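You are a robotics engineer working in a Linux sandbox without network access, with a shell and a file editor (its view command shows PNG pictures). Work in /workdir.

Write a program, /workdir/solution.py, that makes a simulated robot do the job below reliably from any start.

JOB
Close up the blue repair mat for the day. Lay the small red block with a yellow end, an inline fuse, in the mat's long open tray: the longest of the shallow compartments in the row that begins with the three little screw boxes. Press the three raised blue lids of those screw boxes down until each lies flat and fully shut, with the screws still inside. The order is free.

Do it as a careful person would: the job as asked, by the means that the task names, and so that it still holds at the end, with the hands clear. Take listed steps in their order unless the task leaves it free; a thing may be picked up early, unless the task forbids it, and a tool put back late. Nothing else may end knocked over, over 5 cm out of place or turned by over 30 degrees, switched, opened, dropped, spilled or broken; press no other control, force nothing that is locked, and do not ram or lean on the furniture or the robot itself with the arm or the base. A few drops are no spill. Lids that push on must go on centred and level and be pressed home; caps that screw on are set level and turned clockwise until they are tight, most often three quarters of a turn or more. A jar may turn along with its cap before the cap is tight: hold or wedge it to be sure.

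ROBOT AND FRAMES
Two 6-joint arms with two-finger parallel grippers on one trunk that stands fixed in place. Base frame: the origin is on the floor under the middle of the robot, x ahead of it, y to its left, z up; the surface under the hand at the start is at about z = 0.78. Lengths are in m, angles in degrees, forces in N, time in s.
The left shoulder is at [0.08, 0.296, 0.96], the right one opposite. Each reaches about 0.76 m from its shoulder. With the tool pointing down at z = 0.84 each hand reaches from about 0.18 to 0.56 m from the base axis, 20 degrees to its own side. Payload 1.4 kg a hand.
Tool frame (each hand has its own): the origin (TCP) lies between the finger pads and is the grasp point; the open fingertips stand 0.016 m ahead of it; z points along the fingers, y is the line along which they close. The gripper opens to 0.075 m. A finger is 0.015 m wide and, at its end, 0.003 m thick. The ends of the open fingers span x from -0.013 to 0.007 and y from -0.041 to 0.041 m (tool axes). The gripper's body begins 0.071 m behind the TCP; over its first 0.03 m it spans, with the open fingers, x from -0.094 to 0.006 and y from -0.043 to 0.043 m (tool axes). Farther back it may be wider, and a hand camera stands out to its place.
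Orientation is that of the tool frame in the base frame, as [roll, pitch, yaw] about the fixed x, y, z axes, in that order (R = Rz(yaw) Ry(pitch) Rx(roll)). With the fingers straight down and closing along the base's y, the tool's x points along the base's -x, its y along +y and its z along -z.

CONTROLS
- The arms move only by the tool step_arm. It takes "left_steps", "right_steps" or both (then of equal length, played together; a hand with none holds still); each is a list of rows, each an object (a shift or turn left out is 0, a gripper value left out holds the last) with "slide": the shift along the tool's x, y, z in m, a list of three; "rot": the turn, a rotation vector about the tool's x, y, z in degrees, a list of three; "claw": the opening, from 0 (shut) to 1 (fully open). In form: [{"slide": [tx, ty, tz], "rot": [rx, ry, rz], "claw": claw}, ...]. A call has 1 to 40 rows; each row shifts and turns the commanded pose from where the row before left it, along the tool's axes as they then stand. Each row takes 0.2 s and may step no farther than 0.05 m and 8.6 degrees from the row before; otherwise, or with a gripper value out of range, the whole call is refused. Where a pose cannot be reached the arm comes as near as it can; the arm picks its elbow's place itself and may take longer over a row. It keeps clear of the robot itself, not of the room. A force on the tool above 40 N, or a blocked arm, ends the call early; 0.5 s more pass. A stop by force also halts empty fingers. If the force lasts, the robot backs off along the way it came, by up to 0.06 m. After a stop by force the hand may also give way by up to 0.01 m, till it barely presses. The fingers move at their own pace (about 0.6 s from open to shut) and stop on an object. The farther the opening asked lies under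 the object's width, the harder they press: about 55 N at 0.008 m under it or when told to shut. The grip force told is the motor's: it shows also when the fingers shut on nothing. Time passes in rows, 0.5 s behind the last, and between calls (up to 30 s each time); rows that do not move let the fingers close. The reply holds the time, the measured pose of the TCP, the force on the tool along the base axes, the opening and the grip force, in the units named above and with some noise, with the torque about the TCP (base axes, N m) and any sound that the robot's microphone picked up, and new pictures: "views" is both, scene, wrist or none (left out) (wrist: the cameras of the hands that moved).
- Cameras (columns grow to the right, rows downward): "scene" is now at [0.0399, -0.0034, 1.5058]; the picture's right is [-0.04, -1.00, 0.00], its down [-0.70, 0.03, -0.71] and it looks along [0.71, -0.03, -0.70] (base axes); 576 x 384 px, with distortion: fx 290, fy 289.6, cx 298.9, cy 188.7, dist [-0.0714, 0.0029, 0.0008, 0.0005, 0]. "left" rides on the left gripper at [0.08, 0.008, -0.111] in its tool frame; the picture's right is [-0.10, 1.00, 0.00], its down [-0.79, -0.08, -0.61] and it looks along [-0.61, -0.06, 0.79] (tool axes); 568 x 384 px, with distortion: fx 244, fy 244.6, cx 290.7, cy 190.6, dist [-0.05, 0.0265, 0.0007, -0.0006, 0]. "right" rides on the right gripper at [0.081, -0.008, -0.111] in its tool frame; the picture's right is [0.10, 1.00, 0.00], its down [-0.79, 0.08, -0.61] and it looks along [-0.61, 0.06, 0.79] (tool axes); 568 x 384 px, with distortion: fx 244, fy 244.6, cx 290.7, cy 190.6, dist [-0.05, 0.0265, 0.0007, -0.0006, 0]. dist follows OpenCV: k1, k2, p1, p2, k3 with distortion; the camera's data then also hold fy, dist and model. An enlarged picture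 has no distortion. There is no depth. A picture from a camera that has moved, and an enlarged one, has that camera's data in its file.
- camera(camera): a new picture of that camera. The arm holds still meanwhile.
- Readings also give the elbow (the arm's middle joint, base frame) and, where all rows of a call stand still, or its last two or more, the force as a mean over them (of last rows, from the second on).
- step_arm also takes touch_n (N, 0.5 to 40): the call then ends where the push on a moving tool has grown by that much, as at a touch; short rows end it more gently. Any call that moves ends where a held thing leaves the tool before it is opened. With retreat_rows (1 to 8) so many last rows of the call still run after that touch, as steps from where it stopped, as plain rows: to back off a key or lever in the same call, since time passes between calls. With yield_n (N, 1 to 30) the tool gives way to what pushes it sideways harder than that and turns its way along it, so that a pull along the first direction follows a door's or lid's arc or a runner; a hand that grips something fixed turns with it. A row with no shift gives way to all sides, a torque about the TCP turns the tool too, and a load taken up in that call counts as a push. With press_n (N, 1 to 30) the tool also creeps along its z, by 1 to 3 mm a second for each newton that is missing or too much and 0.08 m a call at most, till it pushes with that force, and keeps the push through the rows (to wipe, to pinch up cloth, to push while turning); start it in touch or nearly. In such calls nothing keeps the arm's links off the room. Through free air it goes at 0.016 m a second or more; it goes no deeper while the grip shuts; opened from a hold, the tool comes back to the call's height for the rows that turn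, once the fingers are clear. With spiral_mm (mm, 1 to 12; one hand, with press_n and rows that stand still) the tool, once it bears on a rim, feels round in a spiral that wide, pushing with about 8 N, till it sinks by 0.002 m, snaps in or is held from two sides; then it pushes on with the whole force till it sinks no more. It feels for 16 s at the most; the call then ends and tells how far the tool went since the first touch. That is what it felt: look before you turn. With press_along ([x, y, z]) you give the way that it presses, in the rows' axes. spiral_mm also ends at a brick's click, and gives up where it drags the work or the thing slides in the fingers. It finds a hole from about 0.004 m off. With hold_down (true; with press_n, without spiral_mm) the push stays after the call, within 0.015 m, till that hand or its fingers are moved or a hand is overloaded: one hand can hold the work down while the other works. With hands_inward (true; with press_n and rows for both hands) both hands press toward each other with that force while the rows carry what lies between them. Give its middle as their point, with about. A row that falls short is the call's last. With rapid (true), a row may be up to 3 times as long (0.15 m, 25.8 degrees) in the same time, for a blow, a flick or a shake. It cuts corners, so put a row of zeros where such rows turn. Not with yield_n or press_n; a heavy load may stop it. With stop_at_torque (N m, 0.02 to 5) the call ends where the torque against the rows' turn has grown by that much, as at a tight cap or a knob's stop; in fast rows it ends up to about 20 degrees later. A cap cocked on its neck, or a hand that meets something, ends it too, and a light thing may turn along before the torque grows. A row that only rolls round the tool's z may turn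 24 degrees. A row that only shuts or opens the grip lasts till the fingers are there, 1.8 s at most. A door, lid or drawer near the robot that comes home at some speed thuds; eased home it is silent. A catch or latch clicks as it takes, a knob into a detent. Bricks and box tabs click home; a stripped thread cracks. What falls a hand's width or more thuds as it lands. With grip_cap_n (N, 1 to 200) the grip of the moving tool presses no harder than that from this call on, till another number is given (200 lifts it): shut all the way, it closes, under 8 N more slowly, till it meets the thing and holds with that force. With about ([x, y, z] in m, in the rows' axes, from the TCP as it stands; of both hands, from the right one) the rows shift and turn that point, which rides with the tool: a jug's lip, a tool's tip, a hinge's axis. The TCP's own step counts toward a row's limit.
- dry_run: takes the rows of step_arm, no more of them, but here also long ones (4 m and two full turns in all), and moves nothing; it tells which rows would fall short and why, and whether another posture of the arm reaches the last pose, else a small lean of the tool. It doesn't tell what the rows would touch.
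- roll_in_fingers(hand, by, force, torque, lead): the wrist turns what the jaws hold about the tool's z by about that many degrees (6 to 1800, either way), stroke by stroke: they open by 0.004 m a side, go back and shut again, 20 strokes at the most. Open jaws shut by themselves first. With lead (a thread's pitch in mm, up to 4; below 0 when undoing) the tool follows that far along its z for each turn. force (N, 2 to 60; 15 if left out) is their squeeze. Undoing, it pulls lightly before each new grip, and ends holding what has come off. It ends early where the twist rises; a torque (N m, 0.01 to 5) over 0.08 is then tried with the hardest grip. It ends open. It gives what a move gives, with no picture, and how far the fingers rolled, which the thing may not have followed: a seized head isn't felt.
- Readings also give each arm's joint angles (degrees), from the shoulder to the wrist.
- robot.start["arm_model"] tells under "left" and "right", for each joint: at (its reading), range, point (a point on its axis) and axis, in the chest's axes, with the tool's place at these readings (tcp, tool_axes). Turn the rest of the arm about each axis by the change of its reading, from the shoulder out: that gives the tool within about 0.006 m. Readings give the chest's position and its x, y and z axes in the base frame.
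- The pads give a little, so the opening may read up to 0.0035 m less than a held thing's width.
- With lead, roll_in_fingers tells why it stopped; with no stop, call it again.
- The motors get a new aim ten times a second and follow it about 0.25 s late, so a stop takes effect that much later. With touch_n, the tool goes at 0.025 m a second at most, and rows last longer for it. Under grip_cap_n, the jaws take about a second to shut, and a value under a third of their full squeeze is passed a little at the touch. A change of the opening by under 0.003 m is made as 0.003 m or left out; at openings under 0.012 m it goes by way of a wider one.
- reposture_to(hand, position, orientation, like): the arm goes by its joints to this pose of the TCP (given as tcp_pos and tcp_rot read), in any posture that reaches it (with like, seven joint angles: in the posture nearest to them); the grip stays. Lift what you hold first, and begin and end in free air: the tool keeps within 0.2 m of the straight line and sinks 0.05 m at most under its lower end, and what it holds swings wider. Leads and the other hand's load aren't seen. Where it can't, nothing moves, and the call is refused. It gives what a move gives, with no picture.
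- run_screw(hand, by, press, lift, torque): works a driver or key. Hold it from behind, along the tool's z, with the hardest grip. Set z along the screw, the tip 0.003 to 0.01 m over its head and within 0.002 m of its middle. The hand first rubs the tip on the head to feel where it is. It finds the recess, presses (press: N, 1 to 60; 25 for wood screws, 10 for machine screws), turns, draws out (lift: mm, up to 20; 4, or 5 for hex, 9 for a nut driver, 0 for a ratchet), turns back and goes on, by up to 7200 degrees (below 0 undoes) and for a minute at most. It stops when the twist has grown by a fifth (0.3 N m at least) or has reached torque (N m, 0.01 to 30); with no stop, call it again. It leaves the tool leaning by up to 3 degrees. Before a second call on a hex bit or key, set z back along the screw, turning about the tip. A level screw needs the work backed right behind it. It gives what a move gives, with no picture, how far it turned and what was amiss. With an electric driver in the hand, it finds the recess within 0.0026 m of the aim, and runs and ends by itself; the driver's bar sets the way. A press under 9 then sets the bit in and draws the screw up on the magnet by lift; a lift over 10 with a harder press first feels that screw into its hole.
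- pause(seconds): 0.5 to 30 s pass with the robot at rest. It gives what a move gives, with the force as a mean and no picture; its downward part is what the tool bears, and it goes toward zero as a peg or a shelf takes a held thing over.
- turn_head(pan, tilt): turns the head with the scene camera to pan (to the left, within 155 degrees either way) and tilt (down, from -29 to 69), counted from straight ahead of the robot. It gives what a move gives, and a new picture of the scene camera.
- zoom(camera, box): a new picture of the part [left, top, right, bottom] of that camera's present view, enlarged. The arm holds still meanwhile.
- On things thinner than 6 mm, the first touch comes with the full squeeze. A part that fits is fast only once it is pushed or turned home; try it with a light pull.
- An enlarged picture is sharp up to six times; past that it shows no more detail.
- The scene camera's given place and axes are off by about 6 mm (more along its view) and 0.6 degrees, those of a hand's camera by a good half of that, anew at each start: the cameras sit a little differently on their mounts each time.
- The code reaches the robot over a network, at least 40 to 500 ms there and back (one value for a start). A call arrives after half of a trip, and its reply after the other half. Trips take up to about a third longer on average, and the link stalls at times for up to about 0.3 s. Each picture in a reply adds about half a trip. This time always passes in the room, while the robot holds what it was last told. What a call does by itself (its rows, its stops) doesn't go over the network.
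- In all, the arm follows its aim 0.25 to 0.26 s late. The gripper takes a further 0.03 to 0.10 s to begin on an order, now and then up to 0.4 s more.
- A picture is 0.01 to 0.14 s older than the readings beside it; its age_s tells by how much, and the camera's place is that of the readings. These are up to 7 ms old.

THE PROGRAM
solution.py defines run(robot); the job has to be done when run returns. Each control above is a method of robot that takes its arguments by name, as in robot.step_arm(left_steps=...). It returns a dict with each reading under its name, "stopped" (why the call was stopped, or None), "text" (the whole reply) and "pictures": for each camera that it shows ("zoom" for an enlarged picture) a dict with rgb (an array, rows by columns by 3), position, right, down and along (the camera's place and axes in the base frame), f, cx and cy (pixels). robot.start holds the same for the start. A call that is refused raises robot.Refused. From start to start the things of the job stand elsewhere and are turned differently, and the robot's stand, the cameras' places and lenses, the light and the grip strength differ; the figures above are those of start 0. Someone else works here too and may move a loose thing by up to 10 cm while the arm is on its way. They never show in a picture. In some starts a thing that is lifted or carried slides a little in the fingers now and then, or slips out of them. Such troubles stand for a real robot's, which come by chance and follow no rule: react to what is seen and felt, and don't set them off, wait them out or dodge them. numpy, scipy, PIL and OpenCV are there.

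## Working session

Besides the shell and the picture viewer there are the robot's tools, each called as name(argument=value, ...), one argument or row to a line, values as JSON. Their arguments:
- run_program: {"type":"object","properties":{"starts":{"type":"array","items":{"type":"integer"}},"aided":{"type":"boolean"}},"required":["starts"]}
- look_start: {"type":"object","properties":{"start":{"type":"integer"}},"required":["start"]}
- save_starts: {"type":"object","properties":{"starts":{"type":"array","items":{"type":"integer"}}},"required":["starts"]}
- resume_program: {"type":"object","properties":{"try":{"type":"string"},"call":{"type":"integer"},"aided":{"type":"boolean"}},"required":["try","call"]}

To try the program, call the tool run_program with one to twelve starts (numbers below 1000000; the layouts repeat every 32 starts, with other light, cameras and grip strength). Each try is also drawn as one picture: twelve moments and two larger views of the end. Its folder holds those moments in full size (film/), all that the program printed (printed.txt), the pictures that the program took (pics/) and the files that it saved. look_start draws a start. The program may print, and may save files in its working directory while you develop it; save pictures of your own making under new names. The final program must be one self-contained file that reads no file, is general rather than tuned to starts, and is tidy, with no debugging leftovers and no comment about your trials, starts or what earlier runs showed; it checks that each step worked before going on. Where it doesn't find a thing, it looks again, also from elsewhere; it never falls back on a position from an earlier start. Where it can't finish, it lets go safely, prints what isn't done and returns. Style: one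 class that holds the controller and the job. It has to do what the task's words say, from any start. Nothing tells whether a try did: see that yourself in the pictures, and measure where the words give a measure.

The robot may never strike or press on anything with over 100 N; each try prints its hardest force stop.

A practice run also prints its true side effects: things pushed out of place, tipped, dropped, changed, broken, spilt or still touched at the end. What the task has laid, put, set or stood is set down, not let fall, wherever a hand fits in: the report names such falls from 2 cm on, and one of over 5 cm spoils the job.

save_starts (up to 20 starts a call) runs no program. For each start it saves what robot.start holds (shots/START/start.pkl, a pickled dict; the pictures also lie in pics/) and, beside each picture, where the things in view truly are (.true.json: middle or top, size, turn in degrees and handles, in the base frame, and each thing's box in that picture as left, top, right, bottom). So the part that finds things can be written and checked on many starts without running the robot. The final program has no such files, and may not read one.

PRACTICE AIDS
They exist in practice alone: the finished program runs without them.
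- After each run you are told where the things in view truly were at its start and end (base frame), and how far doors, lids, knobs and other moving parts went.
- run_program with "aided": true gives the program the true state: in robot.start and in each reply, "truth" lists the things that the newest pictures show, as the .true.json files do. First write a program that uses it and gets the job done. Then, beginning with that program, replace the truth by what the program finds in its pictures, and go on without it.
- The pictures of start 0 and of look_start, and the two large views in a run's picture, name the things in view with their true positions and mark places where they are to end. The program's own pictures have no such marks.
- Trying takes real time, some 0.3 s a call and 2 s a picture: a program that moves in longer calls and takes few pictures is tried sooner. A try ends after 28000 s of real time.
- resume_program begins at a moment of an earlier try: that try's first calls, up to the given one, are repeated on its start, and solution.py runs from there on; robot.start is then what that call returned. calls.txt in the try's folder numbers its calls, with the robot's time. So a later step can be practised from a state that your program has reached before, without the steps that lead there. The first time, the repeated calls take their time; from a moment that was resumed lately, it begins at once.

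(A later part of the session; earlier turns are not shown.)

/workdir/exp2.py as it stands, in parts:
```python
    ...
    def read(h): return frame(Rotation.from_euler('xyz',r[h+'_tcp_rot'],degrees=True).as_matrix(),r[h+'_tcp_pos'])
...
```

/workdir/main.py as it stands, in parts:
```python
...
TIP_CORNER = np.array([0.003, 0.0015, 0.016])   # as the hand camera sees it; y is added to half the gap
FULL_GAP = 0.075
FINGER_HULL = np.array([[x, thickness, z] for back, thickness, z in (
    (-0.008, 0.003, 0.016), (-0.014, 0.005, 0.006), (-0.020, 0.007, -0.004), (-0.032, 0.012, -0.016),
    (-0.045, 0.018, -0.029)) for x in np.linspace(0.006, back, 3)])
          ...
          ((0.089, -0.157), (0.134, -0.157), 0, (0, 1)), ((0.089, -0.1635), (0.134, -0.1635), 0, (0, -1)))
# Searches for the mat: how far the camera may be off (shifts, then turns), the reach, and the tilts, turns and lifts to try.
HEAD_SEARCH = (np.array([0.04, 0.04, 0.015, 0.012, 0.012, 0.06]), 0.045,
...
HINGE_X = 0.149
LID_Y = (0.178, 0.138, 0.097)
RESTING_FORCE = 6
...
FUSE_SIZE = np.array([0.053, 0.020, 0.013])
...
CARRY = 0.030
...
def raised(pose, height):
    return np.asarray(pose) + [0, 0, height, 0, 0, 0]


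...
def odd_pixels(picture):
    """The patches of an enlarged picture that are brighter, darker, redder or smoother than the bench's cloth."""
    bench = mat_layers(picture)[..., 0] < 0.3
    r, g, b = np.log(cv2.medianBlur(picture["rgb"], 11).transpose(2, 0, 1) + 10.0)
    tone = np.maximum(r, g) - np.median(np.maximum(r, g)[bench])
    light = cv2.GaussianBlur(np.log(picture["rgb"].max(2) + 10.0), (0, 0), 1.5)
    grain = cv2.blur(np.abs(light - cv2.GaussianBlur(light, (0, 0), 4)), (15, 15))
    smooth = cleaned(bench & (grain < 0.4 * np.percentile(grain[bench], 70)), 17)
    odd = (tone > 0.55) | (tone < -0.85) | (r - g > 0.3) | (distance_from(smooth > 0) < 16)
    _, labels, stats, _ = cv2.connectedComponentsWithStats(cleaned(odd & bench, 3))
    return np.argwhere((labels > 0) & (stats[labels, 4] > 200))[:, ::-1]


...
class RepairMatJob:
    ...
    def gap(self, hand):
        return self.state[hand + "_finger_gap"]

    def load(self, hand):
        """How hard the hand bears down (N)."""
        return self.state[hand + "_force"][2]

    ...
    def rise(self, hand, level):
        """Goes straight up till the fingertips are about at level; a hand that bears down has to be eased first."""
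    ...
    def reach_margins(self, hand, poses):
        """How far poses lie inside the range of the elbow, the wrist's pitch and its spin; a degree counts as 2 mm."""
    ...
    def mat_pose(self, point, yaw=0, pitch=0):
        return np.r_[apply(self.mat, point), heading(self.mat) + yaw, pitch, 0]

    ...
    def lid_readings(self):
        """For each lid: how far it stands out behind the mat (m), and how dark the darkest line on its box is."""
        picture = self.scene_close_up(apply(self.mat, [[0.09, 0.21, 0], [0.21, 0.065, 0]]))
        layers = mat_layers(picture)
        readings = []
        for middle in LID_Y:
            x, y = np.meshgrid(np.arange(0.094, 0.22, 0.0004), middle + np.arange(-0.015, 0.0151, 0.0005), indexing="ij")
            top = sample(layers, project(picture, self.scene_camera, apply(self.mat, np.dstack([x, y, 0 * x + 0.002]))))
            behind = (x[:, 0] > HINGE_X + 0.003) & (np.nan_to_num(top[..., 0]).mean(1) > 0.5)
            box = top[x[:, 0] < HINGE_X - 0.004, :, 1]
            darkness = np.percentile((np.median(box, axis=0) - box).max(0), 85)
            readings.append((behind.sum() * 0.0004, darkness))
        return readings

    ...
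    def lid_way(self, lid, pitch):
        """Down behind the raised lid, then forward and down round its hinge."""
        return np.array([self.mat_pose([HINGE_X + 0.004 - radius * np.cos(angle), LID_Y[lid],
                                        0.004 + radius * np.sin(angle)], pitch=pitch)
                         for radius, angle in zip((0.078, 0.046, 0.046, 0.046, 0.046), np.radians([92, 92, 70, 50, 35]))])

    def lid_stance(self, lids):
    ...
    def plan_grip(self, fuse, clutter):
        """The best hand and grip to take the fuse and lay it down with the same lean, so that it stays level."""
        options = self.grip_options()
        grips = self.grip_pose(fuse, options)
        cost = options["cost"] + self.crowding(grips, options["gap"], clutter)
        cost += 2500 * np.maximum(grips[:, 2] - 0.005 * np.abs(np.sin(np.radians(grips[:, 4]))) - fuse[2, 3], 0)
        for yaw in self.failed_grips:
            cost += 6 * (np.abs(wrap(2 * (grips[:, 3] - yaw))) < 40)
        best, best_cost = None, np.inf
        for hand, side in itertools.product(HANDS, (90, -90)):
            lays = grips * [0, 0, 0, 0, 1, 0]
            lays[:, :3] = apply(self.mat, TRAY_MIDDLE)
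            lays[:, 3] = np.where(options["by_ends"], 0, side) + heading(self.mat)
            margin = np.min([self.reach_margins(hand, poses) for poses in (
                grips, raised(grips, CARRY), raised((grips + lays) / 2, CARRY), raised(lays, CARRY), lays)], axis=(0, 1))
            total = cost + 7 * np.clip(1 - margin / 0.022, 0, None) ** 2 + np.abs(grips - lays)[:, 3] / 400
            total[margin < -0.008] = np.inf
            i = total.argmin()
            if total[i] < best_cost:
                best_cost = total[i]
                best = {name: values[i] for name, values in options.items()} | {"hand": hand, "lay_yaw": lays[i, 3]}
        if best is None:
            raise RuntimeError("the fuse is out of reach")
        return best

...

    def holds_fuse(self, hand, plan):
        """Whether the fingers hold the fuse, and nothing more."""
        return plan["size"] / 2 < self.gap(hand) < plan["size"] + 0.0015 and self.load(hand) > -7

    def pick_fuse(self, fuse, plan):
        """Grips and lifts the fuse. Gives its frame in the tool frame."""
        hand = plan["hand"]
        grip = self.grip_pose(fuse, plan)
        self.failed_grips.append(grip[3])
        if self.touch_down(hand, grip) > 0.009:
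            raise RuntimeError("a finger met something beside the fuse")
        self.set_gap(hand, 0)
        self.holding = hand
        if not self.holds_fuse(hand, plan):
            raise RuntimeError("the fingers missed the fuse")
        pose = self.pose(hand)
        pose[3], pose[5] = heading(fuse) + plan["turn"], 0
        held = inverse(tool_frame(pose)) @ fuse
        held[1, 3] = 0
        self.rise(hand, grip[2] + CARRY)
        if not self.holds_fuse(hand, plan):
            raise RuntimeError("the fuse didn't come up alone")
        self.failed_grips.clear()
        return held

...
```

```bash
cd /workdir && cat dev.py && cat exp4.py && ls runs | tail -30
```

```text
# ======== development wrapper ========
import pickle, traceback, inspect, time
np.set_printoptions(precision=1, suppress=True, linewidth=220)
import copy
LOG=[]; TRUTH={}; JOB=[]
class Spy:
    def __init__(s, robot):
        s.r=robot; s.start=robot.start; s.Refused=robot.Refused; s.note(robot.start,'start',{})
    def note(s,x,name,kw):
        fr=[f.function for f in inspect.stack()[2:7]]
        x2=dict(x); x2['call']=name; x2['tag']='/'.join(f for f in fr[::-1] if f not in('run','call','<module>','wrapped')); x2['kw']={k:v for k,v in kw.items() if 'steps' not in k}
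        x2['snap']={} if not JOB else {k:copy.deepcopy(getattr(JOB[0],k,None)) for k in('mat','mount','error','scene_camera')}
        LOG.append(x2); TRUTH.update({t['name']:t for t in x.get('truth',[]) or []})
    def __getattr__(s,name):
        def call(**kw):
            x=getattr(s.r,name)(**kw); s.note(x,name,kw); return x
        return call
DBG=open('dbg.txt','w')
def P(*a): print(f'[{len(LOG)-1}]',*a,file=DBG,flush=True)
def fz(T): return None if T is None else np.r_[T[:3,3]*1000,Rotation.from_matrix(T[:3,:3]).as_euler('ZYX',degrees=True)]
def pz(p): return np.r_[p[:3]*1000,p[3:]]
def tf():
    t=TRUTH.get('inline fuse'); return t and (t['centre'],t['yaw'],t['tilt'])
def hook(name,after):
    f=getattr(RepairMatJob,name)
    def wrapped(self,*a,**k):
        r=f(self,*a,**k); after(self,r,*a,**k); return r
    setattr(RepairMatJob,name,wrapped)
def a_move(s,r,hand,*way,**k):
    st=s.state; P('   move',hand[0],'t',st['time'],'at',pz(s.pose(hand)),'err',(s.pose(hand)-way[-1])[:3]*1000,'F',st[hand+'_force'],'gap',s.gap(hand),'elb',st[hand+'_joint angles'][3],[l[:90]+l[-40:]*(len(l)>90) for l in st['text'].split('\n') if 'heard' in l or 'short' in l] or '',[TRUTH.get(n+' screw box lid',{}).get('now') for n in('first','second','third')] if TRUTH and s.gap(hand)<0.003 else '')
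hook('move',a_move)
hook('locate_hand',lambda s,r,h,**k:P('locate',h,r,np.r_[s.error[h][:3]*1000,np.degrees(s.error[h][3:])]))
hook('calibrate_camera',lambda s,r,h:P('calib',h,(s.mount[h]-s.given_mount[h])[:3,3]*1000))
hook('find_mat',lambda s,r,*a:P('mat',r,fz(s.mat),TRUTH.get('silicone repair mat',{}).get('centre')))
hook('lid_readings',lambda s,r:P('lids',[(round(float(a)*1000,1),round(float(b),2)) for a,b in r],s.pressed_home))
hook('find_fuse',lambda s,r:P('fuse scene',r and fz(r[0]),r and [len(v) for v in r[1].values()],'in mat',r and fz(inverse(s.mat)@r[0])[:2],tf()))
hook('follow_fuse',lambda s,r,h,f,**k:P('fuse hand',fz(r),'SAME' if r is f else '',tf()))
hook('plan_grip',lambda s,r,*a,**k:P('plan',{k:(v if isinstance(v,(str,np.ndarray)) else round(float(v),3)) for k,v in r.items()}))
hook('touch_down',lambda s,r,*a:P('touch_down',round(r*1000,1)))
hook('set_gap',lambda s,r,h,g:P('gap',g,s.gap(h),s.state[h+'_finger_force'],tf()))
hook('check_hand',lambda s,r,h:P('   truth',tf()) if s.holding else None)
hook('lid_stance',lambda s,r,*a:P('stance',r))
def run(robot):
    try: JOB.append(RepairMatJob(Spy(robot))); (EXP(JOB[0]) if 'EXP' in globals() else JOB[0].run())
    except Exception: traceback.print_exc(); print(traceback.format_exc())
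    pickle.dump(LOG,open('log.pkl','wb'))

DROPS=[[(0.097,-0.09,90),(0.107,0.03,90),(0.165,-0.06,100),(0.07,-0.02,20)],[(0.160,-0.12,0),(0.02,-0.05,50),(0.117,0.03,80)],[(0.083,-0.10,90),(0.145,-0.03,135),(0.112,-0.172,60)],[(0.15,-0.10,88),(0.12,-0.235,10),(0.165,-0.16,60)]]
def EXP(job):
    mat=[t for t in job.robot.start['truth'] if t['name']=='inline fuse'][0]
    drops=DROPS[{0.536:0,0.580:1,0.602:2,0.582:3}[mat['centre'][0]]]
    job.run()
    for x,y,yaw in drops:
        try:
            lids,fuse,clutter=job.survey()
            plan=job.plan_grip(fuse,clutter); h=plan['hand']
            job.bring_over_mat(h)
            fuse=job.approach_fuse(fuse,plan); held=job.pick_fuse(fuse,plan)
            pose=job.pose(h); want=job.mat_pose([x,y,0.022])
            turn=(yaw-heading(tool_frame(pose)@held))%180
            cands=[wrap(pose[3]+turn),wrap(pose[3]+turn+180)]
            pose=np.r_[want[:3],min(cands,key=lambda a:abs(a-20)),pose[4],0]
            job.move(h,raised(pose,0.01)); job.move(h,pose,pace=0.01); job.set_gap(h,0.06); job.holding=None; job.rise(h,pose[2]+0.05)
            print('DROPPED',x,y,yaw,tf()); P('DROPPED',x,y,yaw,tf())
        except RuntimeError as e: print('drop failed',e)
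        job.run(); print(tf())
009_start37
009_start39
009_start41
009_start44
009_start47
009_start51
009_start57
009_start59
010_start34
010_start37
010_start58
010_start59
010_start61
010_start62
011_start58
011_start83
011_start86
011_start89
011_start90
011_start91
011_start92
011_start95
012_start1
012_start5
012_start7
012_start9
013_start1
013_start5
013_start7
013_start9
```

```bash
cd /workdir && cat runs/013_start5/dbg.txt | cut -c1-220 | tail -120
```

```text
[212] DROPPED 0.145 -0.03 135 ([0.467, -0.083, 0.792], -49.0, 171)
[213]    move r t 241.3 at [473.9 -83.6 882.4 -45.3  -1.2   0.9] err [0.6 0.1 2.4] F [-13.1, -6.0, -3.1] gap 0.0598 elb 43.0  
[214]    move r t 244.5 at [ 275.6 -459.5  967.5   -0.6   -1.    -0.2] err [-4.4  0.5 -2.5] F [3.3, -1.4, 0.8] gap 0.0598 elb 96.8  
[216] mat True [403.9  17.9 789.  -34.5   0.    0. ] [0.411, 0.022, 0.784]
[217] lids [(0.0, 0.23), (0.0, 0.25), (0.0, 0.25)] {0, 1, 2}
[218] fuse scene [461.1 -88.6 789.3 -51.5   3.   -0.7] [] in mat [107.4 -55.4] ([0.467, -0.083, 0.792], -49.0, 171)
[218] plan {'turn': 180.0, 'skew': 0.0, 'pitch': 0.0, 'roll': 0.0, 'by_ends': 0.0, 'size': 0.02, 'along': -0.004, 'gap': 0.046, 'cost': 0.0, 'hand': 'right', 'lay_yaw': 55.526}
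[219]    move r t 249.7 at [383.3 -52.3 884.6 -34.2   0.5   0.8] err [ 2.5 -1.1  5.6] F [-7.5, -5.4, -1.9] gap 0.0748 elb 74.3  
[221] locate right True [ -6.9 -11.4   0.7  -0.4   3.7  -1.5]
[222]    move r t 257.0 at [453.7 -82.7 850.6 128.1  -0.2   1.4] err [-2.   0.7 -8.4] F [-1.4, -2.0, -0.1] gap 0.0458 elb 72.0  
[224] locate right True [ -8.5 -13.8  -3.7  -0.9   3.   -1. ]
[225]    move r t 259.5 at [455.5 -87.1 847.3 128.8  -0.    0.7] err [-3.1 -1.6 -2.7] F [0.8, 0.0, -1.5] gap 0.0458 elb 71.8  
[228] fuse hand [458.1 -86.6 790.5 -48.8   3.1  -1.1]  ([0.467, -0.083, 0.792], -49.0, 171)
[229]    move r t 262.5 at [461.2 -81.  835.6 130.9  -0.   -1.2] err [5.8 2.6 9.6] F [1.6, 1.5, 1.0] gap 0.0458 elb 74.4  
[232] fuse hand [457.5 -85.9 790.5 -48.8   3.2  -1.3]  ([0.467, -0.083, 0.792], -49.0, 171)
[233]    move r t 265.7 at [455.8 -82.7 816.5 131.2   0.1  -0.6] err [0.9 0.2 4.5] F [0.4, 0.9, 1.4] gap 0.0458 elb 77.9  
[236] fuse hand [456.5 -84.  789.9 -48.5   3.1  -1.3]  ([0.467, -0.083, 0.792], -49.0, 171)
[237]    move r t 268.7 at [454.8 -81.6 810.6 131.4  -0.   -0.3] err [ 1.  -0.6  0.1] F [-0.9, -1.5, 1.3] gap 0.0458 elb 78.2  
[238]    move r t 269.9 at [452.1 -81.9 802.9 131.7   0.1   0.6] err [-1.8 -0.9 -1.7] F [-3.9, -2.6, 1.5] gap 0.0458 elb 78.3  
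[239]    move r t 271.0 at [454.7 -80.2 796.7 131.6  -0.1  -0.1] err [ 0.8  0.8 -0.2] F [0.4, 0.7, 0.2] gap 0.0458 elb 79.0  
[240]    move r t 272.2 at [455.  -80.2 792.4 131.6  -0.1  -0.3] err [1.2 0.8 1.7] F [-0.3, 0.7, 1.7] gap 0.0458 elb 79.6  
[241]    move r t 273.2 at [453.7 -81.  788.7 131.6  -0.1  -0.1] err [-0.2 -0.   0.7] F [-4.7, -3.3, 2.0] gap 0.0457 elb 80.3  
[241] touch_down -1.3
[242] gap 0 0.0194 51.5 ([0.468, -0.083, 0.792], -49.0, 171)
[243]    move r t 275.8 at [447.5 -85.6 803.1 131.7   0.2   2.2] err [ -8.   -5.5 -16.9] F [0.3, 0.1, -2.9] gap 0.0194 elb 77.8  
[244]    move r t 276.7 at [455.3 -80.4 819.5 131.6   0.   -0.4] err [-0.2 -0.3 -0.5] F [-3.5, -2.2, -1.8] gap 0.0194 elb 77.0  
[245]    move r t 279.5 at [ 450.3 -113.3  829.6   56.     1.6   -0.8] err [ 3.5  4.3 12.5] F [-9.0, -5.5, -0.2] gap 0.0193 elb 66.7  
[247] locate right True [-10.7 -12.4  -1.9   0.3   2.7  -1.4]
[247]    truth ([0.453, -0.112, 0.835], -124.0, 169)
[248]    move r t 282.4 at [ 445.4 -117.2  810.1   55.3    0.2    0.2] err [-1.3  0.4  0.1] F [-1.9, -1.8, 0.9] gap 0.0193 elb 66.4  
[250] locate right True [-10.6 -12.8  -0.3   0.1   2.5  -1.3]
[250]    truth ([0.451, -0.117, 0.814], -124.0, 171)
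[251]    move r t 285.4 at [ 446.8 -117.6  806.5   55.4   -0.1    0.2] err [0.  0.  0.7] F [-5.4, -2.2, -0.4] gap 0.0193 elb 65.7  
[252]    move r t 286.5 at [ 449.2 -116.6  802.3   55.4    0.3   -0.1] err [2.4 1.  1.8] F [1.0, 0.0, 1.6] gap 0.0193 elb 66.1  
[253]    move r t 287.7 at [ 446.7 -118.   795.    55.3   -0.    -0. ] err [-0.  -0.4 -1.3] F [1.4, 0.7, 1.2] gap 0.0193 elb 67.6  
[254]    move r t 288.9 at [ 446.7 -118.   790.8   55.3    0.3   -0.1] err [-0.1 -0.4  1.8] F [-4.3, -2.4, 1.8] gap 0.0193 elb 68.5  
[255]    move r t 290.1 at [ 446.6 -117.4  788.7   55.6    0.1   -0.1] err [-0.2  0.2  3.9] F [-5.3, -2.8, 2.9] gap 0.0193 elb 68.4  
[256]    move r t 291.2 at [ 447.  -117.8  788.2   55.5    0.1   -0.1] err [ 0.2 -0.2  5.5] F [-8.4, -4.8, 4.2] gap 0.0192 elb 68.4  
[257]    move r t 292.4 at [ 447.  -117.5  787.6   55.5   -0.    -0. ] err [0.3 0.1 5.4] F [-4.6, -2.9, 6.2] gap 0.0192 elb 67.9  
[257] touch_down 6.6
[258] gap 0.0322 0.0322 0.0 ([0.453, -0.117, 0.789], -124.0, 180)
[259]    move r t 295.0 at [ 443.6 -118.7  794.8   55.7   -1.3    0.6] err [ -6.5  -3.2 -18.4] F [-0.7, -0.5, -2.2] gap 0.0322 elb 66.1  
[260]    move r t 295.9 at [ 449.3 -117.4  806.8   55.6   -0.2   -0. ] err [-0.8 -1.9 -6.4] F [6.2, 3.5, -2.4] gap 0.0322 elb 64.6  
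[261]    move r t 297.5 at [ 449.2 -117.6  880.9   55.7    0.1   -0.2] err [-0.1 -0.2  0.9] F [-2.0, 0.0, -2.1] gap 0.0322 elb 52.8  
[262]    move r t 300.5 at [ 279.9 -459.4  969.6    0.1    0.4    0.1] err [-0.1  0.6 -0.4] F [2.6, -0.3, 0.1] gap 0.0322 elb 96.5  
[264] mat True [403.9  17.8 789.  -34.5   0.    0. ] [0.411, 0.022, 0.784]
[265] lids [(0.0, 0.24), (0.0, 0.24), (0.0, 0.24)] {0, 1, 2}
[266] fuse scene [ 445.7 -121.7  789.4 -124.8   -1.1   -0.3] [141, 141] in mat [113.4 -91.4] ([0.453, -0.117, 0.789], -124.0, 180)
[268] mat True [403.9  17.8 789.  -34.5   0.    0. ] [0.411, 0.022, 0.784]
[269] lids [(0.0, 0.22), (0.0, 0.25), (0.0, 0.23)] {0, 1, 2}
[270] fuse scene [ 445.7 -121.7  789.4 -125.1   -1.3   -0.3] [141, 141] in mat [113.4 -91.4] ([0.453, -0.117, 0.789], -124.0, 180)
[270] plan {'turn': 180.0, 'skew': 0.0, 'pitch': 0.0, 'roll': 0.0, 'by_ends': 0.0, 'size': 0.02, 'along': -0.004, 'gap': 0.046, 'cost': 0.0, 'hand': 'right', 'lay_yaw': 55.522}
[271]    move r t 307.5 at [379.4 -52.4 883.5 -34.    0.2   0.5] err [-1.5 -1.2  4.5] F [-4.8, -4.6, -1.7] gap 0.075 elb 75.3  
[273] locate right True [ -6.5 -11.7   1.   -0.3   3.7  -1.6]
[274]    move r t 312.5 at [ 438.6 -108.7  861.5   54.4   -0.1   -0.6] err [1.7 2.1 2.5] F [1.7, 1.5, 1.1] gap 0.046 elb 64.6  
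[276] locate right True [-11.  -12.7  -0.2  -0.3   2.8  -1.1]
[277]    move r t 315.0 at [ 445.2 -121.3  848.5   55.1   -0.3   -0.2] err [-2.8 -2.9 -1.5] F [-5.6, -3.4, -0.7] gap 0.046 elb 62.2  
[280] fuse hand [ 445.5 -118.7  784.6 -124.4   -1.5   -0.1]  ([0.453, -0.117, 0.789], -124.0, 180)
[281]    move r t 318.0 at [ 451.6 -114.7  831.1   55.5    0.7   -0.1] err [3.8 0.7 5.1] F [0.4, -0.3, 1.1] gap 0.046 elb 62.1  
[284] fuse hand [ 444.9 -116.9  785.1 -124.4   -1.6   -0. ]  ([0.453, -0.117, 0.789], -124.0, 180)
[285]    move r t 321.0 at [ 449.2 -114.6  812.    55.7    0.4    0.2] err [ 2. -1.  0.] F [3.5, 1.0, 2.4] gap 0.046 elb 64.9  
[288] fuse hand [ 444.6 -115.8  785.5 -124.3   -1.6   -0.1]  ([0.453, -0.117, 0.789], -124.0, 180)
[289]    move r t 324.0 at [ 446.  -111.5  805.8   55.9   -0.    -0. ] err [-0.9  1.  -0.1] F [-0.6, 0.0, 2.2] gap 0.046 elb 65.7  
[290]    move r t 325.3 at [ 447.5 -112.3  800.    55.8   -0.    -0. ] err [0.6 0.2 0.2] F [4.1, 2.4, 1.0] gap 0.046 elb 66.0  
[291]    move r t 326.5 at [ 445.9 -112.5  792.9   55.7   -0.3    0.2] err [-1.   0.  -1.1] F [-1.3, -0.5, 2.1] gap 0.046 elb 66.6  
[292]    move r t 327.4 at [ 447.2 -111.7  789.    55.7    0.1   -0. ] err [0.3 0.8 1. ] F [-4.2, -2.8, 4.2] gap 0.046 elb 67.2  
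[292] touch_down -1.0
[293] gap 0 0.019 50.7 ([0.451, -0.116, 0.789], -124.0, 180)
[294]    move r t 330.2 at [ 440.5 -115.7  802.5   55.8   -1.6    1. ] err [ -7.   -4.  -17.5] F [-3.7, -1.9, -2.5] gap 0.019 elb 65.4  
[295]    move r t 331.2 at [ 447.9 -112.   820.9   55.6    0.3   -0.1] err [ 0.4 -0.3  0.9] F [-6.5, -3.1, -2.9] gap 0.019 elb 63.8  
[296]    move r t 332.4 at [ 402.3 -183.2  825.1   59.8    0.8   -0.4] err [3.4 4.2 4.1] F [7.9, 3.6, 0.1] gap 0.019 elb 94.2  
[297]    move r t 333.3 at [ 398.8 -186.2  814.6   60.2    0.7   -0.4] err [-0.1  1.1  3.6] F [2.7, 0.4, 1.2] gap 0.019 elb 96.6  
[298] gap 0.06 0.0597 0.0 ([0.402, -0.188, 0.795], -120.0, 180)
[299]    move r t 336.1 at [ 395.3 -188.7  854.3   60.    -0.1    0.1] err [-3.6 -2.1 -6.7] F [0.4, 0.7, -2.9] gap 0.0597 elb 92.0  
[299] DROPPED 0.112 -0.172 60 ([0.402, -0.188, 0.795], -120.0, 180)
[300]    move r t 337.1 at [ 396.  -189.9  879.3   59.9   -0.2    0.2] err [ 0.7 -1.2 -0.7] F [0.4, 1.4, -2.8] gap 0.0597 elb 88.2  
[301]    move r t 339.4 at [ 281.2 -459.6  971.3    0.3    0.5    0.5] err [1.2 0.4 1.3] F [-2.4, 1.7, -3.5] gap 0.0597 elb 95.8  
[303] mat True [403.9  17.8 789.  -34.5   0.    0. ] [0.411, 0.022, 0.784]
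[304] lids [(0.0, 0.22), (0.0, 0.24), (0.0, 0.24)] {0, 1, 2}
[305] fuse scene [ 398.3 -193.8  789.4 -119.6   -0.1   -0. ] [7088, 7088] in mat [ 115.2 -177.6] ([0.402, -0.188, 0.795], -120.0, 180)
[305] plan {'turn': 90.0, 'skew': 0.0, 'pitch': 22.0, 'roll': 0.0, 'by_ends': 1.0, 'size': 0.053, 'along': 0.0, 'gap': 0.075, 'cost': 2.84, 'hand': 'right', 'lay_yaw': -34.471}
[306]    move r t 345.3 at [383.9 -52.3 885.5 -34.1   0.1   0.8] err [ 3.2 -1.   6.5] F [-7.6, -6.6, -2.1] gap 0.0747 elb 74.5  
[308] locate right True [ -7.1 -11.7   0.5  -0.5   3.5  -1.5]
[309]    move r t 348.5 at [ 426.2 -119.2  851.8  -29.7   21.4   -1. ] err [-3.5  2.  -7.2] F [5.8, 5.4, -1.0] gap 0.0747 elb 95.8  
[311] locate right True [-11.8 -10.2  -3.8  -0.    2.7  -0.7]
[312]    move r t 351.6 at [ 400.5 -195.8  854.5  -29.4   22.4   -0.3] err [ 0.5 -1.   2.6] F [4.9, 2.9, 0.6] gap 0.0747 elb 111.7  
[315] fuse hand [ 398.2 -196.1  792.5 -119.7   -0.4   -0.5]  ([0.402, -0.188, 0.795], -120.0, 180)
[316]    move r t 354.8 at [ 402.4 -196.3  834.8  -30.    22.8    0.8] err [2.6 0.7 6.9] F [1.4, 1.6, 2.3] gap 0.0747 elb 115.0  
[319] fuse hand [ 397.6 -195.6  792.7 -120.2   -0.7   -1. ]  ([0.402, -0.188, 0.795], -120.0, 180)
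[320]    move r t 357.8 at [ 399.4 -196.4  813.9  -30.    21.9    0.1] err [0.1 0.1 0. ] F [-1.4, 0.8, 2.0] gap 0.0747 elb 116.7  
[323] fuse hand [ 397.4 -194.7  792.8 -119.8   -0.5   -1.6]  ([0.402, -0.188, 0.795], -120.0, 180)
[324]    move r t 360.8 at [ 399.9 -195.2  807.8  -29.9   21.9    0.2] err [0.9 0.5 0. ] F [0.1, -0.1, 1.5] gap 0.0747 elb 117.1  
[325]    move r t 362.0 at [ 398.9 -196.1  802.2  -30.    21.9    0.2] err [-0.1 -0.4  0.4] F [0.2, -0.2, 2.1] gap 0.0747 elb 118.0  
[326]    move r t 363.2 at [ 398.  -196.4  794.6  -29.8   21.7   -0.2] err [-1.  -0.7 -1.6] F [0.3, 0.3, 2.9] gap 0.0747 elb 118.4  
[327]    move r t 364.2 at [ 398.6 -195.1  790.6  -30.    22.    -0.2] err [-0.4  0.6  0.7] F [-2.3, -2.2, 1.9] gap 0.0747 elb 118.6  
[327] touch_down -1.3
[328] gap 0 0.0521 50.9 ([0.403, -0.187, 0.795], -120.0, 180)
[329]    move r t 367.2 at [ 394.5 -197.2  812.6  -29.5   21.3   -1.2] err [-4.5 -2.3 -9.2] F [-0.8, -1.4, -2.2] gap 0.0521 elb 116.3  
[330]    move r t 368.0 at [ 398.4 -195.1  821.8  -29.9   22.1   -0.2] err [-0.6 -0.2 -0. ] F [1.9, 0.4, -1.3] gap 0.0521 elb 115.9  
[331]    move r t 369.6 at [ 449.6 -120.7  823.7  -34.8   22.4    1.3] err [3.7 0.7 8.8] F [-5.0, -4.1, -0.5] gap 0.0521 elb 92.3  
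[333] locate right True [-10.7 -12.   -3.3  -0.    2.3  -0.8]
[333]    truth ([0.454, -0.115, 0.828], -124.0, 179)
[334]    move r t 372.5 at [ 446.7 -122.3  807.7  -34.4   22.2   -0.1] err [ 0.8 -0.8 -0.2] F [-5.2, -3.9, 0.4] gap 0.052 elb 92.3  
[336] locate right True [-10.5 -12.9  -2.9   0.1   2.3  -0.7]
[336]    truth ([0.45, -0.115, 0.811], -124.0, 180)
[337]    move r t 375.6 at [ 446.7 -120.5  803.9  -34.6   22.     0.1] err [0.8 0.9 1.7] F [-4.5, -2.9, 1.1] gap 0.052 elb 92.4  
[338]    move r t 376.7 at [ 446.  -120.6  799.8  -34.6   22.    -0. ] err [0.1 0.9 1.9] F [0.6, -0.7, 1.9] gap 0.052 elb 92.8  
[339]    move r t 377.9 at [ 445.9 -120.9  794.   -34.6   22.    -0. ] err [-0.   0.6  0.2] F [-2.0, -2.0, 1.5] gap 0.052 elb 93.5  
[340]    move r t 379.1 at [ 446.7 -120.7  787.8  -34.8   22.3    0.3] err [ 0.8  0.7 -0.2] F [0.2, 0.0, 0.7] gap 0.052 elb 94.2  
[341]    move r t 380.3 at [ 447.2 -121.8  786.3  -34.5   22.2    0.4] err [ 1.3 -0.3  4.5] F [1.9, 2.1, 5.4] gap 0.052 elb 94.6  
[342]    move r t 381.4 at [ 446.7 -120.7  786.   -34.4   22.3    0.3] err [0.8 0.7 5.7] F [0.0, -0.2, 7.2] gap 0.052 elb 94.6  
[342] touch_down 5.0
[343] gap 0.065 0.0649 0.1 ([0.45, -0.112, 0.789], -124.0, 180)
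[344]    move r t 384.4 at [ 438.9 -125.6  791.3  -33.3   21.3   -2.2] err [ -7.2  -3.5 -26. ] F [-2.9, -2.9, -1.9] gap 0.065 elb 93.3  
[345]    move r t 385.4 at [ 446.4 -121.4  818.6  -34.1   22.1   -0.3] err [0.3 0.8 1.3] F [1.6, 0.3, -2.7] gap 0.065 elb 91.0  
[346]    move r t 387.0 at [ 446.1 -122.5  878.8  -34.2   22.2   -0.2] err [-0.3 -1.1 -1.2] F [4.3, 3.0, -1.4] gap 0.065 elb 83.4  
[347]    move r t 390.0 at [ 279.6 -459.3  970.7   -0.5    1.2    0.6] err [-0.4  0.7  0.7] F [-4.3, 4.6, -4.4] gap 0.065 elb 96.0  
[349] mat True [403.8  17.8 789.  -34.5   0.    0. ] [0.411, 0.022, 0.784]
[350] lids [(0.0, 0.23), (0.0, 0.23), (0.0, 0.25)] {0, 1, 2}
[351] fuse scene [ 440.7 -119.2  789.4 -124.    -1.    -0.1] [117, 117] in mat [107.9 -92. ] ([0.448, -0.114, 0.789], -123.0, 180)
```

```bash
cd /workdir && cat runs/013_start5/dbg.txt | cut -c1-200 | sed -n '/^\[1[3-9][0-9]\]/p' | head -70
```

```text
[130]    move r t 146.6 at [ 441.2 -148.8  785.9   90.1   26.1   -0.6] err [2.2 0.6 5.5] F [2.1, -0.2, 5.6] gap 0.0191 elb 100.0  
[131]    move r t 147.8 at [ 441.2 -149.   785.6   90.    26.2   -0.6] err [2.3 0.3 5.7] F [2.5, 0.8, 10.4] gap 0.0191 elb 100.1  
[131] touch_down 4.6
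[132] gap 0.0321 0.0321 0.0 ([0.449, -0.135, 0.789], 90.0, 0)
[133]    move r t 150.8 at [ 431.9 -151.9  789.5   89.    25.4    2.2] err [ -8.6  -2.4 -27.2] F [-1.9, -0.4, -3.5] gap 0.0321 elb 99.1  
[134]    move r t 151.8 at [ 441.1 -148.8  817.3   89.9   26.    -0.3] err [0.7 0.8 0.6] F [-1.0, -0.7, -2.5] gap 0.0321 elb 97.0  
[135]    move r t 153.4 at [ 439.8 -150.   879.3   89.9   26.    -0.3] err [-1.3 -1.2 -0.7] F [-2.1, -0.7, -2.9] gap 0.0321 elb 89.5  
[136]    move r t 157.3 at [ 282.5 -457.8  973.3    0.7    1.5    0.4] err [2.5 2.2 3.3] F [-5.5, 4.2, -3.6] gap 0.0321 elb 96.6  
[138] mat True [327.4 -54.5 789.   -0.2   0.    0. ] [0.335, -0.05, 0.784]
[139] lids [(0.0, 0.28), (0.0, 0.26), (0.0, 0.27)] {0, 1, 2}
[140] fuse scene [ 439.  -141.   789.4   88.6   -0.8    0.2] [] in mat [112.  -86.2] ([0.446, -0.135, 0.789], 89.0, 0)
[142] mat True [327.3 -54.5 789.   -0.2   0.    0. ] [0.335, -0.05, 0.784]
[143] lids [(0.0, 0.29), (0.0, 0.27), (0.0, 0.26)] {0, 1, 2}
[144] fuse scene [ 439.  -141.   789.4   88.6   -0.8    0.2] [] in mat [112.1 -86.1] ([0.446, -0.135, 0.789], 89.0, 0)
[144] plan {'turn': 0.0, 'skew': 0.0, 'pitch': 0.0, 'roll': 0.0, 'by_ends': 0.0, 'size': 0.02, 'along': -0.004, 'gap': 0.046, 'cost': 0.0, 'hand': 'right', 'lay_yaw': 89.798}
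[145]    move r t 164.0 at [ 348.8 -127.   879.1   -0.4    0.1    0.2] err [ 1.8 -2.3  0.1] F [-7.8, -5.1, -2.0] gap 0.0747 elb 91.5  
[147] locate right True [ -9.5 -12.8   1.2   0.4   3.6  -1.3]
[148]    move r t 168.9 at [ 426.6 -145.1  862.1   88.    -0.2    0.1] err [-0.4 -0.2  3.1] F [3.0, 2.5, 0.8] gap 0.0457 elb 81.5  
[150] locate right True [-11.5 -15.4  -2.2   0.7   2.5  -1.5]
[151]    move r t 171.4 at [ 436.5 -146.4  848.3   88.7   -0.3   -0.2] err [-2.4 -1.4 -1.7] F [-8.3, -4.8, -1.1] gap 0.0457 elb 77.2  
[154] fuse hand [ 437.1 -137.3  782.    87.6    0.5   -0.2]  ([0.446, -0.135, 0.789], 89.0, 0)
[155]    move r t 174.4 at [ 439.5 -142.   828.3   88.3    0.     0.1] err [ 2.6 -0.7  2.3] F [-2.0, -1.1, 0.9] gap 0.0457 elb 77.6  
[158] fuse hand [ 436.4 -136.3  782.5   87.4    1.4   -0.5]  ([0.446, -0.135, 0.789], 89.0, 0)
[159]    move r t 177.4 at [ 438.3 -139.4  813.6   87.2    0.1   -0.3] err [2.  1.  1.6] F [1.1, -0.9, 2.2] gap 0.0457 elb 79.5  
[162] fuse hand [ 436.  -135.6  784.    87.9    1.9   -0.6]  ([0.446, -0.135, 0.789], 89.0, 0)
[163]    move r t 180.6 at [ 435.8 -141.2  804.6   87.3    0.1    0.2] err [-0.1 -1.6 -3. ] F [-3.8, -2.3, 0.8] gap 0.0457 elb 81.0  
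[164]    move r t 181.8 at [ 435.6 -138.6  800.9   87.7    0.     0.1] err [-0.2  1.   2.3] F [-4.3, -2.5, 1.4] gap 0.0457 elb 81.0  
[165]    move r t 183.0 at [ 435.2 -138.4  794.4   88.1    0.1   -0. ] err [-0.7  1.1 -0.5] F [0.0, -0.2, 1.1] gap 0.0457 elb 82.2  
[166]    move r t 184.2 at [ 435.3 -138.6  789.1   88.2    0.1   -0.1] err [-0.6  0.9  0.7] F [0.1, -0.3, 1.0] gap 0.0457 elb 82.7  
[166] touch_down -0.9
[167] gap 0 0.019 50.9 ([0.445, -0.136, 0.79], 88.0, 0)
[168]    move r t 186.9 at [ 429.7 -142.5  803.8   88.2   -0.9    1.5] err [ -5.5  -3.8 -16.2] F [1.1, -0.1, -2.8] gap 0.019 elb 80.8  
[169]    move r t 187.9 at [ 436.  -138.8  821.3   88.1    0.1   -0.1] err [ 0.8 -0.1  1.3] F [-3.5, -1.8, -1.9] gap 0.019 elb 79.4  
[170]    move r t 188.9 at [ 411.9 -153.1  823.9   89.7    0.2   -0.4] err [1.9 1.7 2.9] F [7.2, 4.7, -1.0] gap 0.019 elb 90.2  
[171]    move r t 189.8 at [ 411.7 -153.3  818.3   90.5    0.4   -0.7] err [1.7 1.6 7.3] F [4.5, 2.3, 0.1] gap 0.019 elb 91.7  
[172] gap 0.06 0.0598 0.1 ([0.434, -0.149, 0.793], 91.0, 90)
[173]    move r t 192.4 at [ 409.  -156.   853.5   90.6    0.     0.1] err [-2.8 -2.1 -7.5] F [-0.5, -0.1, -2.2] gap 0.0598 elb 87.4  
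[173] DROPPED 0.083 -0.1 90 ([0.434, -0.149, 0.793], 91.0, 90)
[174]    move r t 193.4 at [ 409.8 -156.   880.1   90.6   -0.1    0.2] err [ 0.9 -0.   0.1] F [0.0, -0.2, -2.6] gap 0.0598 elb 83.0  
[175]    move r t 196.5 at [ 278.9 -461.5  970.3    0.4    0.8    0.2] err [-1.1 -1.5  0.3] F [-4.6, 2.1, -2.8] gap 0.0598 elb 96.7  
[177] mat True [327.4 -54.5 789.   -0.2   0.    0. ] [0.335, -0.05, 0.784]
[178] lids [(0.0, 0.27), (0.0, 0.26), (0.0, 0.26)] {0, 1, 2}
[179] fuse scene [ 428.  -155.8  789.4   93.2   -0.3   -0.3] [] in mat [ 101.  -100.9] ([0.434, -0.149, 0.793], 91.0, 90)
[181] mat True [327.3 -54.5 789.   -0.2   0.    0. ] [0.335, -0.05, 0.784]
[182] lids [(0.0, 0.29), (0.0, 0.26), (0.0, 0.26)] {0, 1, 2}
[183] fuse scene [ 427.9 -155.7  789.4   93.2   -0.3   -0.3] [] in mat [ 101.  -100.9] ([0.434, -0.149, 0.793], 91.0, 90)
[183] plan {'turn': 0.0, 'skew': 0.0, 'pitch': 0.0, 'roll': 0.0, 'by_ends': 0.0, 'size': 0.02, 'along': -0.004, 'gap': 0.046, 'cost': 0.0, 'hand': 'right', 'lay_yaw': 89.793}
[184]    move r t 203.1 at [ 347.2 -122.4  884.2   -0.3    0.1    0.9] err [0.1 2.1 5.2] F [-5.6, -3.6, -0.3] gap 0.0748 elb 89.5  
[186] locate right True [ -9.5 -13.2   1.3   0.3   3.4  -1.4]
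[187]    move r t 208.3 at [ 431.1 -155.   861.9   92.8   -0.2   -0.3] err [ 4.1 -0.2  2.9] F [1.9, 0.9, 0.7] gap 0.0458 elb 83.4  
[189] locate right True [-11.5 -13.9  -1.1   0.    2.7  -1.3]
[190]    move r t 210.9 at [ 428.3 -159.1  852.    93.4   -0.1   -0.5] err [0.1 0.6 2. ] F [-0.4, 0.2, 2.8] gap 0.0458 elb 84.9  
[193] fuse hand [ 424.2 -149.6  784.8   90.4    1.5   92.5]  ([0.434, -0.149, 0.793], 91.0, 90)
[194]    move r t 214.2 at [ 425.4 -155.   826.4   90.7    0.1   -0. ] err [ 1.2 -1.4  0.4] F [4.2, 0.5, 1.8] gap 0.0458 elb 86.9  
[197] fuse hand [ 423.4 -147.1  785.3   90.8    1.5   92.3]  ([0.434, -0.149, 0.793], 91.0, 90)
[198]    move r t 217.0 at [ 423.2 -150.8  811.6   90.7    0.1    0.1] err [-0.2  0.3 -0.4] F [0.3, -0.4, 1.3] gap 0.0458 elb 88.3  
```

```bash
cd /workdir && cat > q5.py <<'E'
import pickle,glob,numpy as np
# gaps & loads while holding, all runs >= 008
for d in sorted(glob.glob('runs/0*')):
    if int(d[5:8])<9: continue
    try: L=pickle.load(open(d+'/log.pkl','rb'))
    except Exception as e: continue
    out=[]
    for i,x in enumerate(L):
        if 'pick_fuse' in x['tag'] and ('set_gap' in x['tag'] or 'rise' in x['tag']):
            h='left' if x['left_finger_force']>x['right_finger_force'] and x['left_finger_gap']>0.005 else 'right'
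            out.append(('| G' if 'set_gap' in x['tag'] else '')+f"{x[h+'_finger_gap']*1000:.1f}/{x[h+'_force'][2]:.1f}")
    print(d[5:],' '.join(out))
E
python q5.py
```

```text
009_start33 | G19.1/3.6 19.1/-2.8 19.0/-1.6
009_start35 | G19.0/1.4 19.0/-3.6 19.0/-1.0
009_start37 | G19.4/7.4 19.4/0.9 19.4/0.2 19.4/-1.2 19.4/-0.8
009_start39 | G19.4/1.8 19.2/-3.4 19.0/-1.8
009_start41 | G19.0/6.1 19.0/-0.1 19.0/-1.6 19.0/-1.4
009_start44 | G19.1/2.1 19.1/-3.0 19.1/-1.5
009_start47 | G19.3/5.0 19.3/-0.2 19.3/-2.0 19.3/-1.6
009_start51 | G52.0/1.3 52.0/-1.4 52.0/-2.2
009_start57 | G18.9/0.6 18.9/-2.7 18.9/-0.9
009_start59 
010_start34 | G19.4/3.1 19.3/-1.1 19.3/-1.1
010_start37 | G19.4/2.0 19.4/-2.4 19.4/-1.5
010_start58 | G19.2/3.1 19.2/-2.2 19.2/-2.9 19.2/0.0
010_start59 | G19.1/0.8 19.1/-1.6 19.1/-1.1
010_start61 | G19.1/7.2 19.1/0.7 19.1/-2.7 18.9/-2.3
010_start62 | G52.2/2.0 52.2/-3.0 52.2/-3.0
011_start58 | G52.3/1.2 52.3/-3.4 52.3/-0.7
011_start83 | G19.4/-0.3 18.7/-1.4 18.7/-2.0
011_start86 | G19.8/1.8 19.5/-2.8 19.5/-1.9
011_start89 | G52.3/2.5 52.3/-1.7 52.3/-0.7
011_start90 | G52.6/1.1 52.6/-3.5 52.6/-2.4
011_start91 | G19.9/4.9 19.9/-1.9 19.9/-3.8 19.9/-1.0
011_start92 | G19.4/0.6 19.4/-3.0 19.4/-2.5
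011_start95 | G19.1/1.8 19.1/-2.0 19.1/-2.8
012_start1 | G19.1/1.8 19.1/-2.4 19.1/-4.3 | G19.1/4.3 19.1/-2.8 19.1/-2.1 | G19.1/2.4 19.1/-3.3 19.1/-3.1 | G19.1/9.6 19.1/0.3 19.1/-2.5 19.1/-2.4 | G52.1/2.7 51.9/-2.9 51.9/-2.5 | G19.4/8.1 19.4/-1.3 19.4/-2.2 | G19.1/3.1 19.1/-1.9 19.1/-2.0
012_start5 | G19.1/0.8 19.1/-2.9 19.1/-0.6 | G19.1/4.3 19.1/-1.9 19.1/-2.5 | G24.4/5.1 24.4/-4.8 24.5/-8.2 24.5/-7.7
012_start7 | G19.2/1.8 19.2/-3.1 19.2/-1.5 | G18.9/5.5 18.9/-1.7 18.9/-2.9 | G19.2/1.4 19.2/-3.1 19.2/-2.0 | G19.2/6.3 19.2/-1.7 19.2/-1.1
012_start9 | G52.3/3.8 52.3/-2.1 52.3/-2.1 | G19.0/4.8 19.0/-1.1 19.0/-0.6 | G52.1/1.4 52.1/-2.7 52.1/-2.0 | G19.2/6.7 19.2/-0.2 19.2/-1.2 | G52.1/2.3 52.1/-2.2 52.1/-1.6 | G19.2/10.1 19.2/0.8 19.2/-4.0 19.1/-2.1 | G52.6/1.5 52.6/-3.2 52.6/-2.1
013_start1 | G19.1/1.5 19.1/-2.2 19.1/-1.4 | G18.9/2.3 18.9/-1.0 18.9/-3.1 | G24.2/2.5 | G51.9/0.9 51.9/-2.2 51.9/-2.3 | G12.1/2.2 12.1/-2.4 12.1/-2.9 | G12.1/1.2 12.1/-2.2 12.1/-2.2 | G12.1/3.5 12.1/-3.5 12.1/-1.1
013_start5 | G19.2/2.9 19.2/-3.4 19.2/-1.9 | G19.0/2.6 19.0/-2.8 19.0/-1.9 | G17.3/2.5 17.4/-7.9 17.4/-6.6 | G19.4/2.0 19.4/-2.9 19.4/-1.8 | G19.0/2.4 19.0/-2.5 19.0/-2.9 | G52.1/1.8 52.1/-2.2 52.1/-1.3
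013_start7 | G19.2/3.0 19.2/-2.3 19.2/-2.4 | G19.2/1.1 19.2/-2.0 19.2/-2.1 | G18.9/0.6 18.9/-2.5 18.9/-3.8 | G19.2/1.9 19.2/-1.9 19.2/-1.6 | G19.2/1.7 19.2/-2.3 19.2/-2.6 | G19.2/1.8 19.2/-2.8 19.2/-1.7 | G19.2/1.6 19.2/-2.0 19.2/0.3
013_start9 | G19.5/6.7 19.5/-1.3 19.4/-1.8 | G19.2/1.4 19.0/-2.6 19.0/-0.1 | G52.0/1.1 52.0/-2.8 52.0/-1.5 | G12.2/2.3 12.1/-1.3 12.1/-2.1 | G52.3/1.2 52.3/-1.9 52.3/-2.8 | G12.1/2.8 12.1/-2.3 12.1/-1.1 | G19.0/1.4 19.0/-1.8 19.0/-1.3
```

```bash
cd /workdir && cp main.py old/main_before_guard.py && python - <<'E'
s=open('main.py').read()
old=s[s.index("    def holds_fuse(self, hand, plan):"):s.index("    def pick_fuse(")]
new='''    def holds_fuse(self, hand):
        """Whether the fingers hold the fuse and nothing more: they stand as wide as it is, and bear no weight."""
        return np.abs(FUSE_SIZE - PAD_GIVE - self.gap(hand)).min() < 0.0014 and self.load(hand) > -RESTING_FORCE

'''
s=s.replace(old,new)
s=s.replace("self.holds_fuse(hand, plan)","self.holds_fuse(hand)")
s=s.replace("FULL_GAP = 0.075\n","FULL_GAP = 0.075\nPAD_GIVE = 0.0007\n")
old='''        self.rise(hand, grip[2] + CARRY)
        if not self.holds_fuse(hand):
            raise RuntimeError("the fuse didn't come up alone")
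'''
new='''        for height in (CARRY - 0.010, CARRY):
            self.rise(hand, grip[2] + height)
            if not self.holds_fuse(hand):
                raise RuntimeError("the fuse didn't come up alone")
'''
assert old in s
open('main.py','w').write(s)
E
grep -n '"size"' main.py; awk 'length>120{print FILENAME": "FNR": "length}' main.py; python -m pyflakes main.py 2>&1 | head; python -m pycodestyle --max-line-length=120 main.py 2>&1 | head
```

```text
745:        return {"turn": turn, "skew": skew, "pitch": pitch, "roll": roll, "by_ends": by_ends, "size": size,
main.py: 52: 125
main.py: 550: 121
main.py: 566: 122
main.py: 780: 121
python3.13: No module named pyflakes
python3.13: No module named pycodestyle
```

```bash
cd /workdir && python - <<'E'
s=open('main.py').read()
def rep(a,b):
    global s
    assert s.count(a)==1,(s.count(a),a)
    s=s.replace(a,b)
rep('''"by_ends": by_ends, "size": size,\n''','''"by_ends": by_ends,\n''')
rep("# Searches for the mat: how far the camera may be off (shifts, then turns), the reach, and the tilts, turns and lifts to try.",
    "# Searches for the mat: how far the camera may be off (shifts, turns), the reach, and tilts, turns and lifts to try.")
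rep('''        return np.array([self.mat_pose([HINGE_X + 0.004 - radius * np.cos(angle), LID_Y[lid],
                                        0.004 + radius * np.sin(angle)], pitch=pitch)
                         for radius, angle in zip((0.078, 0.046, 0.046, 0.046, 0.046), np.radians([92, 92, 70, 50, 35]))])
''','''        arc = zip((0.078, 0.046, 0.046, 0.046, 0.046), np.radians([92, 92, 70, 50, 35]))
        return np.array([self.mat_pose([HINGE_X + 0.004 - radius * np.cos(angle), LID_Y[lid],
                                        0.004 + radius * np.sin(angle)], pitch=pitch) for radius, angle in arc])
''')
rep('''            x, y = np.meshgrid(np.arange(0.094, 0.22, 0.0004), middle + np.arange(-0.015, 0.0151, 0.0005), indexing="ij")
''','''            x, y = np.meshgrid(np.arange(0.094, 0.22, 0.0004), middle + np.linspace(-0.015, 0.015, 61), indexing="ij")
''')
rep('''            margin = np.min([self.reach_margins(hand, poses) for poses in (
                grips, raised(grips, CARRY), raised((grips + lays) / 2, CARRY), raised(lays, CARRY), lays)], axis=(0, 1))
''','''            way = grips, raised(grips, CARRY), raised((grips + lays) / 2, CARRY), raised(lays, CARRY), lays
            margin = np.min([self.reach_margins(hand, poses) for poses in way], axis=(0, 1))
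''')
open('main.py','w').write(s)
import ast,re
t=ast.parse(s)
names=[n.id for n in ast.walk(t) if isinstance(n,ast.Name)]+[n.attr for n in ast.walk(t) if isinstance(n,ast.Attribute)]
for n in ast.walk(t):
    if isinstance(n,ast.FunctionDef) and n.name not in names and n.name not in('__init__','run'): print('unused fn',n.name)
for n in t.body:
    if isinstance(n,ast.Assign):
        for g in n.targets:
            if names.count(g.id)<2: print('unused const',g.id)
    if isinstance(n,(ast.Import,ast.ImportFrom)):
        for a in n.names:
            if (a.asname or a.name) not in names: print('unused import',a.name)
for f in ast.walk(t):
    if isinstance(f,ast.FunctionDef):
        st={n.id for n in ast.walk(f) if isinstance(n,ast.Name) and isinstance(n.ctx,ast.Store)}|{a.arg for a in f.args.args}
        ld={n.id for n in ast.walk(f) if isinstance(n,ast.Name) and isinstance(n.ctx,ast.Load)}
        u=st-ld-{'_','self'}
        if u: print(f.name,u)
E
awk 'length>120{print FILENAME": "FNR": "length}' main.py; cp main.py solution.py
```

```text
odd_pixels {'b'}
```

```bash
cd /workdir && sed -i 's/    r, g, b = np.log(cv2.medianBlur/    r, g, _ = np.log(cv2.medianBlur/' main.py && cp main.py solution.py && python -c "import solution" && grep -n "medianBlur" solution.py
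```

```text
196:    r, g, _ = np.log(cv2.medianBlur(picture["rgb"], 11).transpose(2, 0, 1) + 10.0)
```

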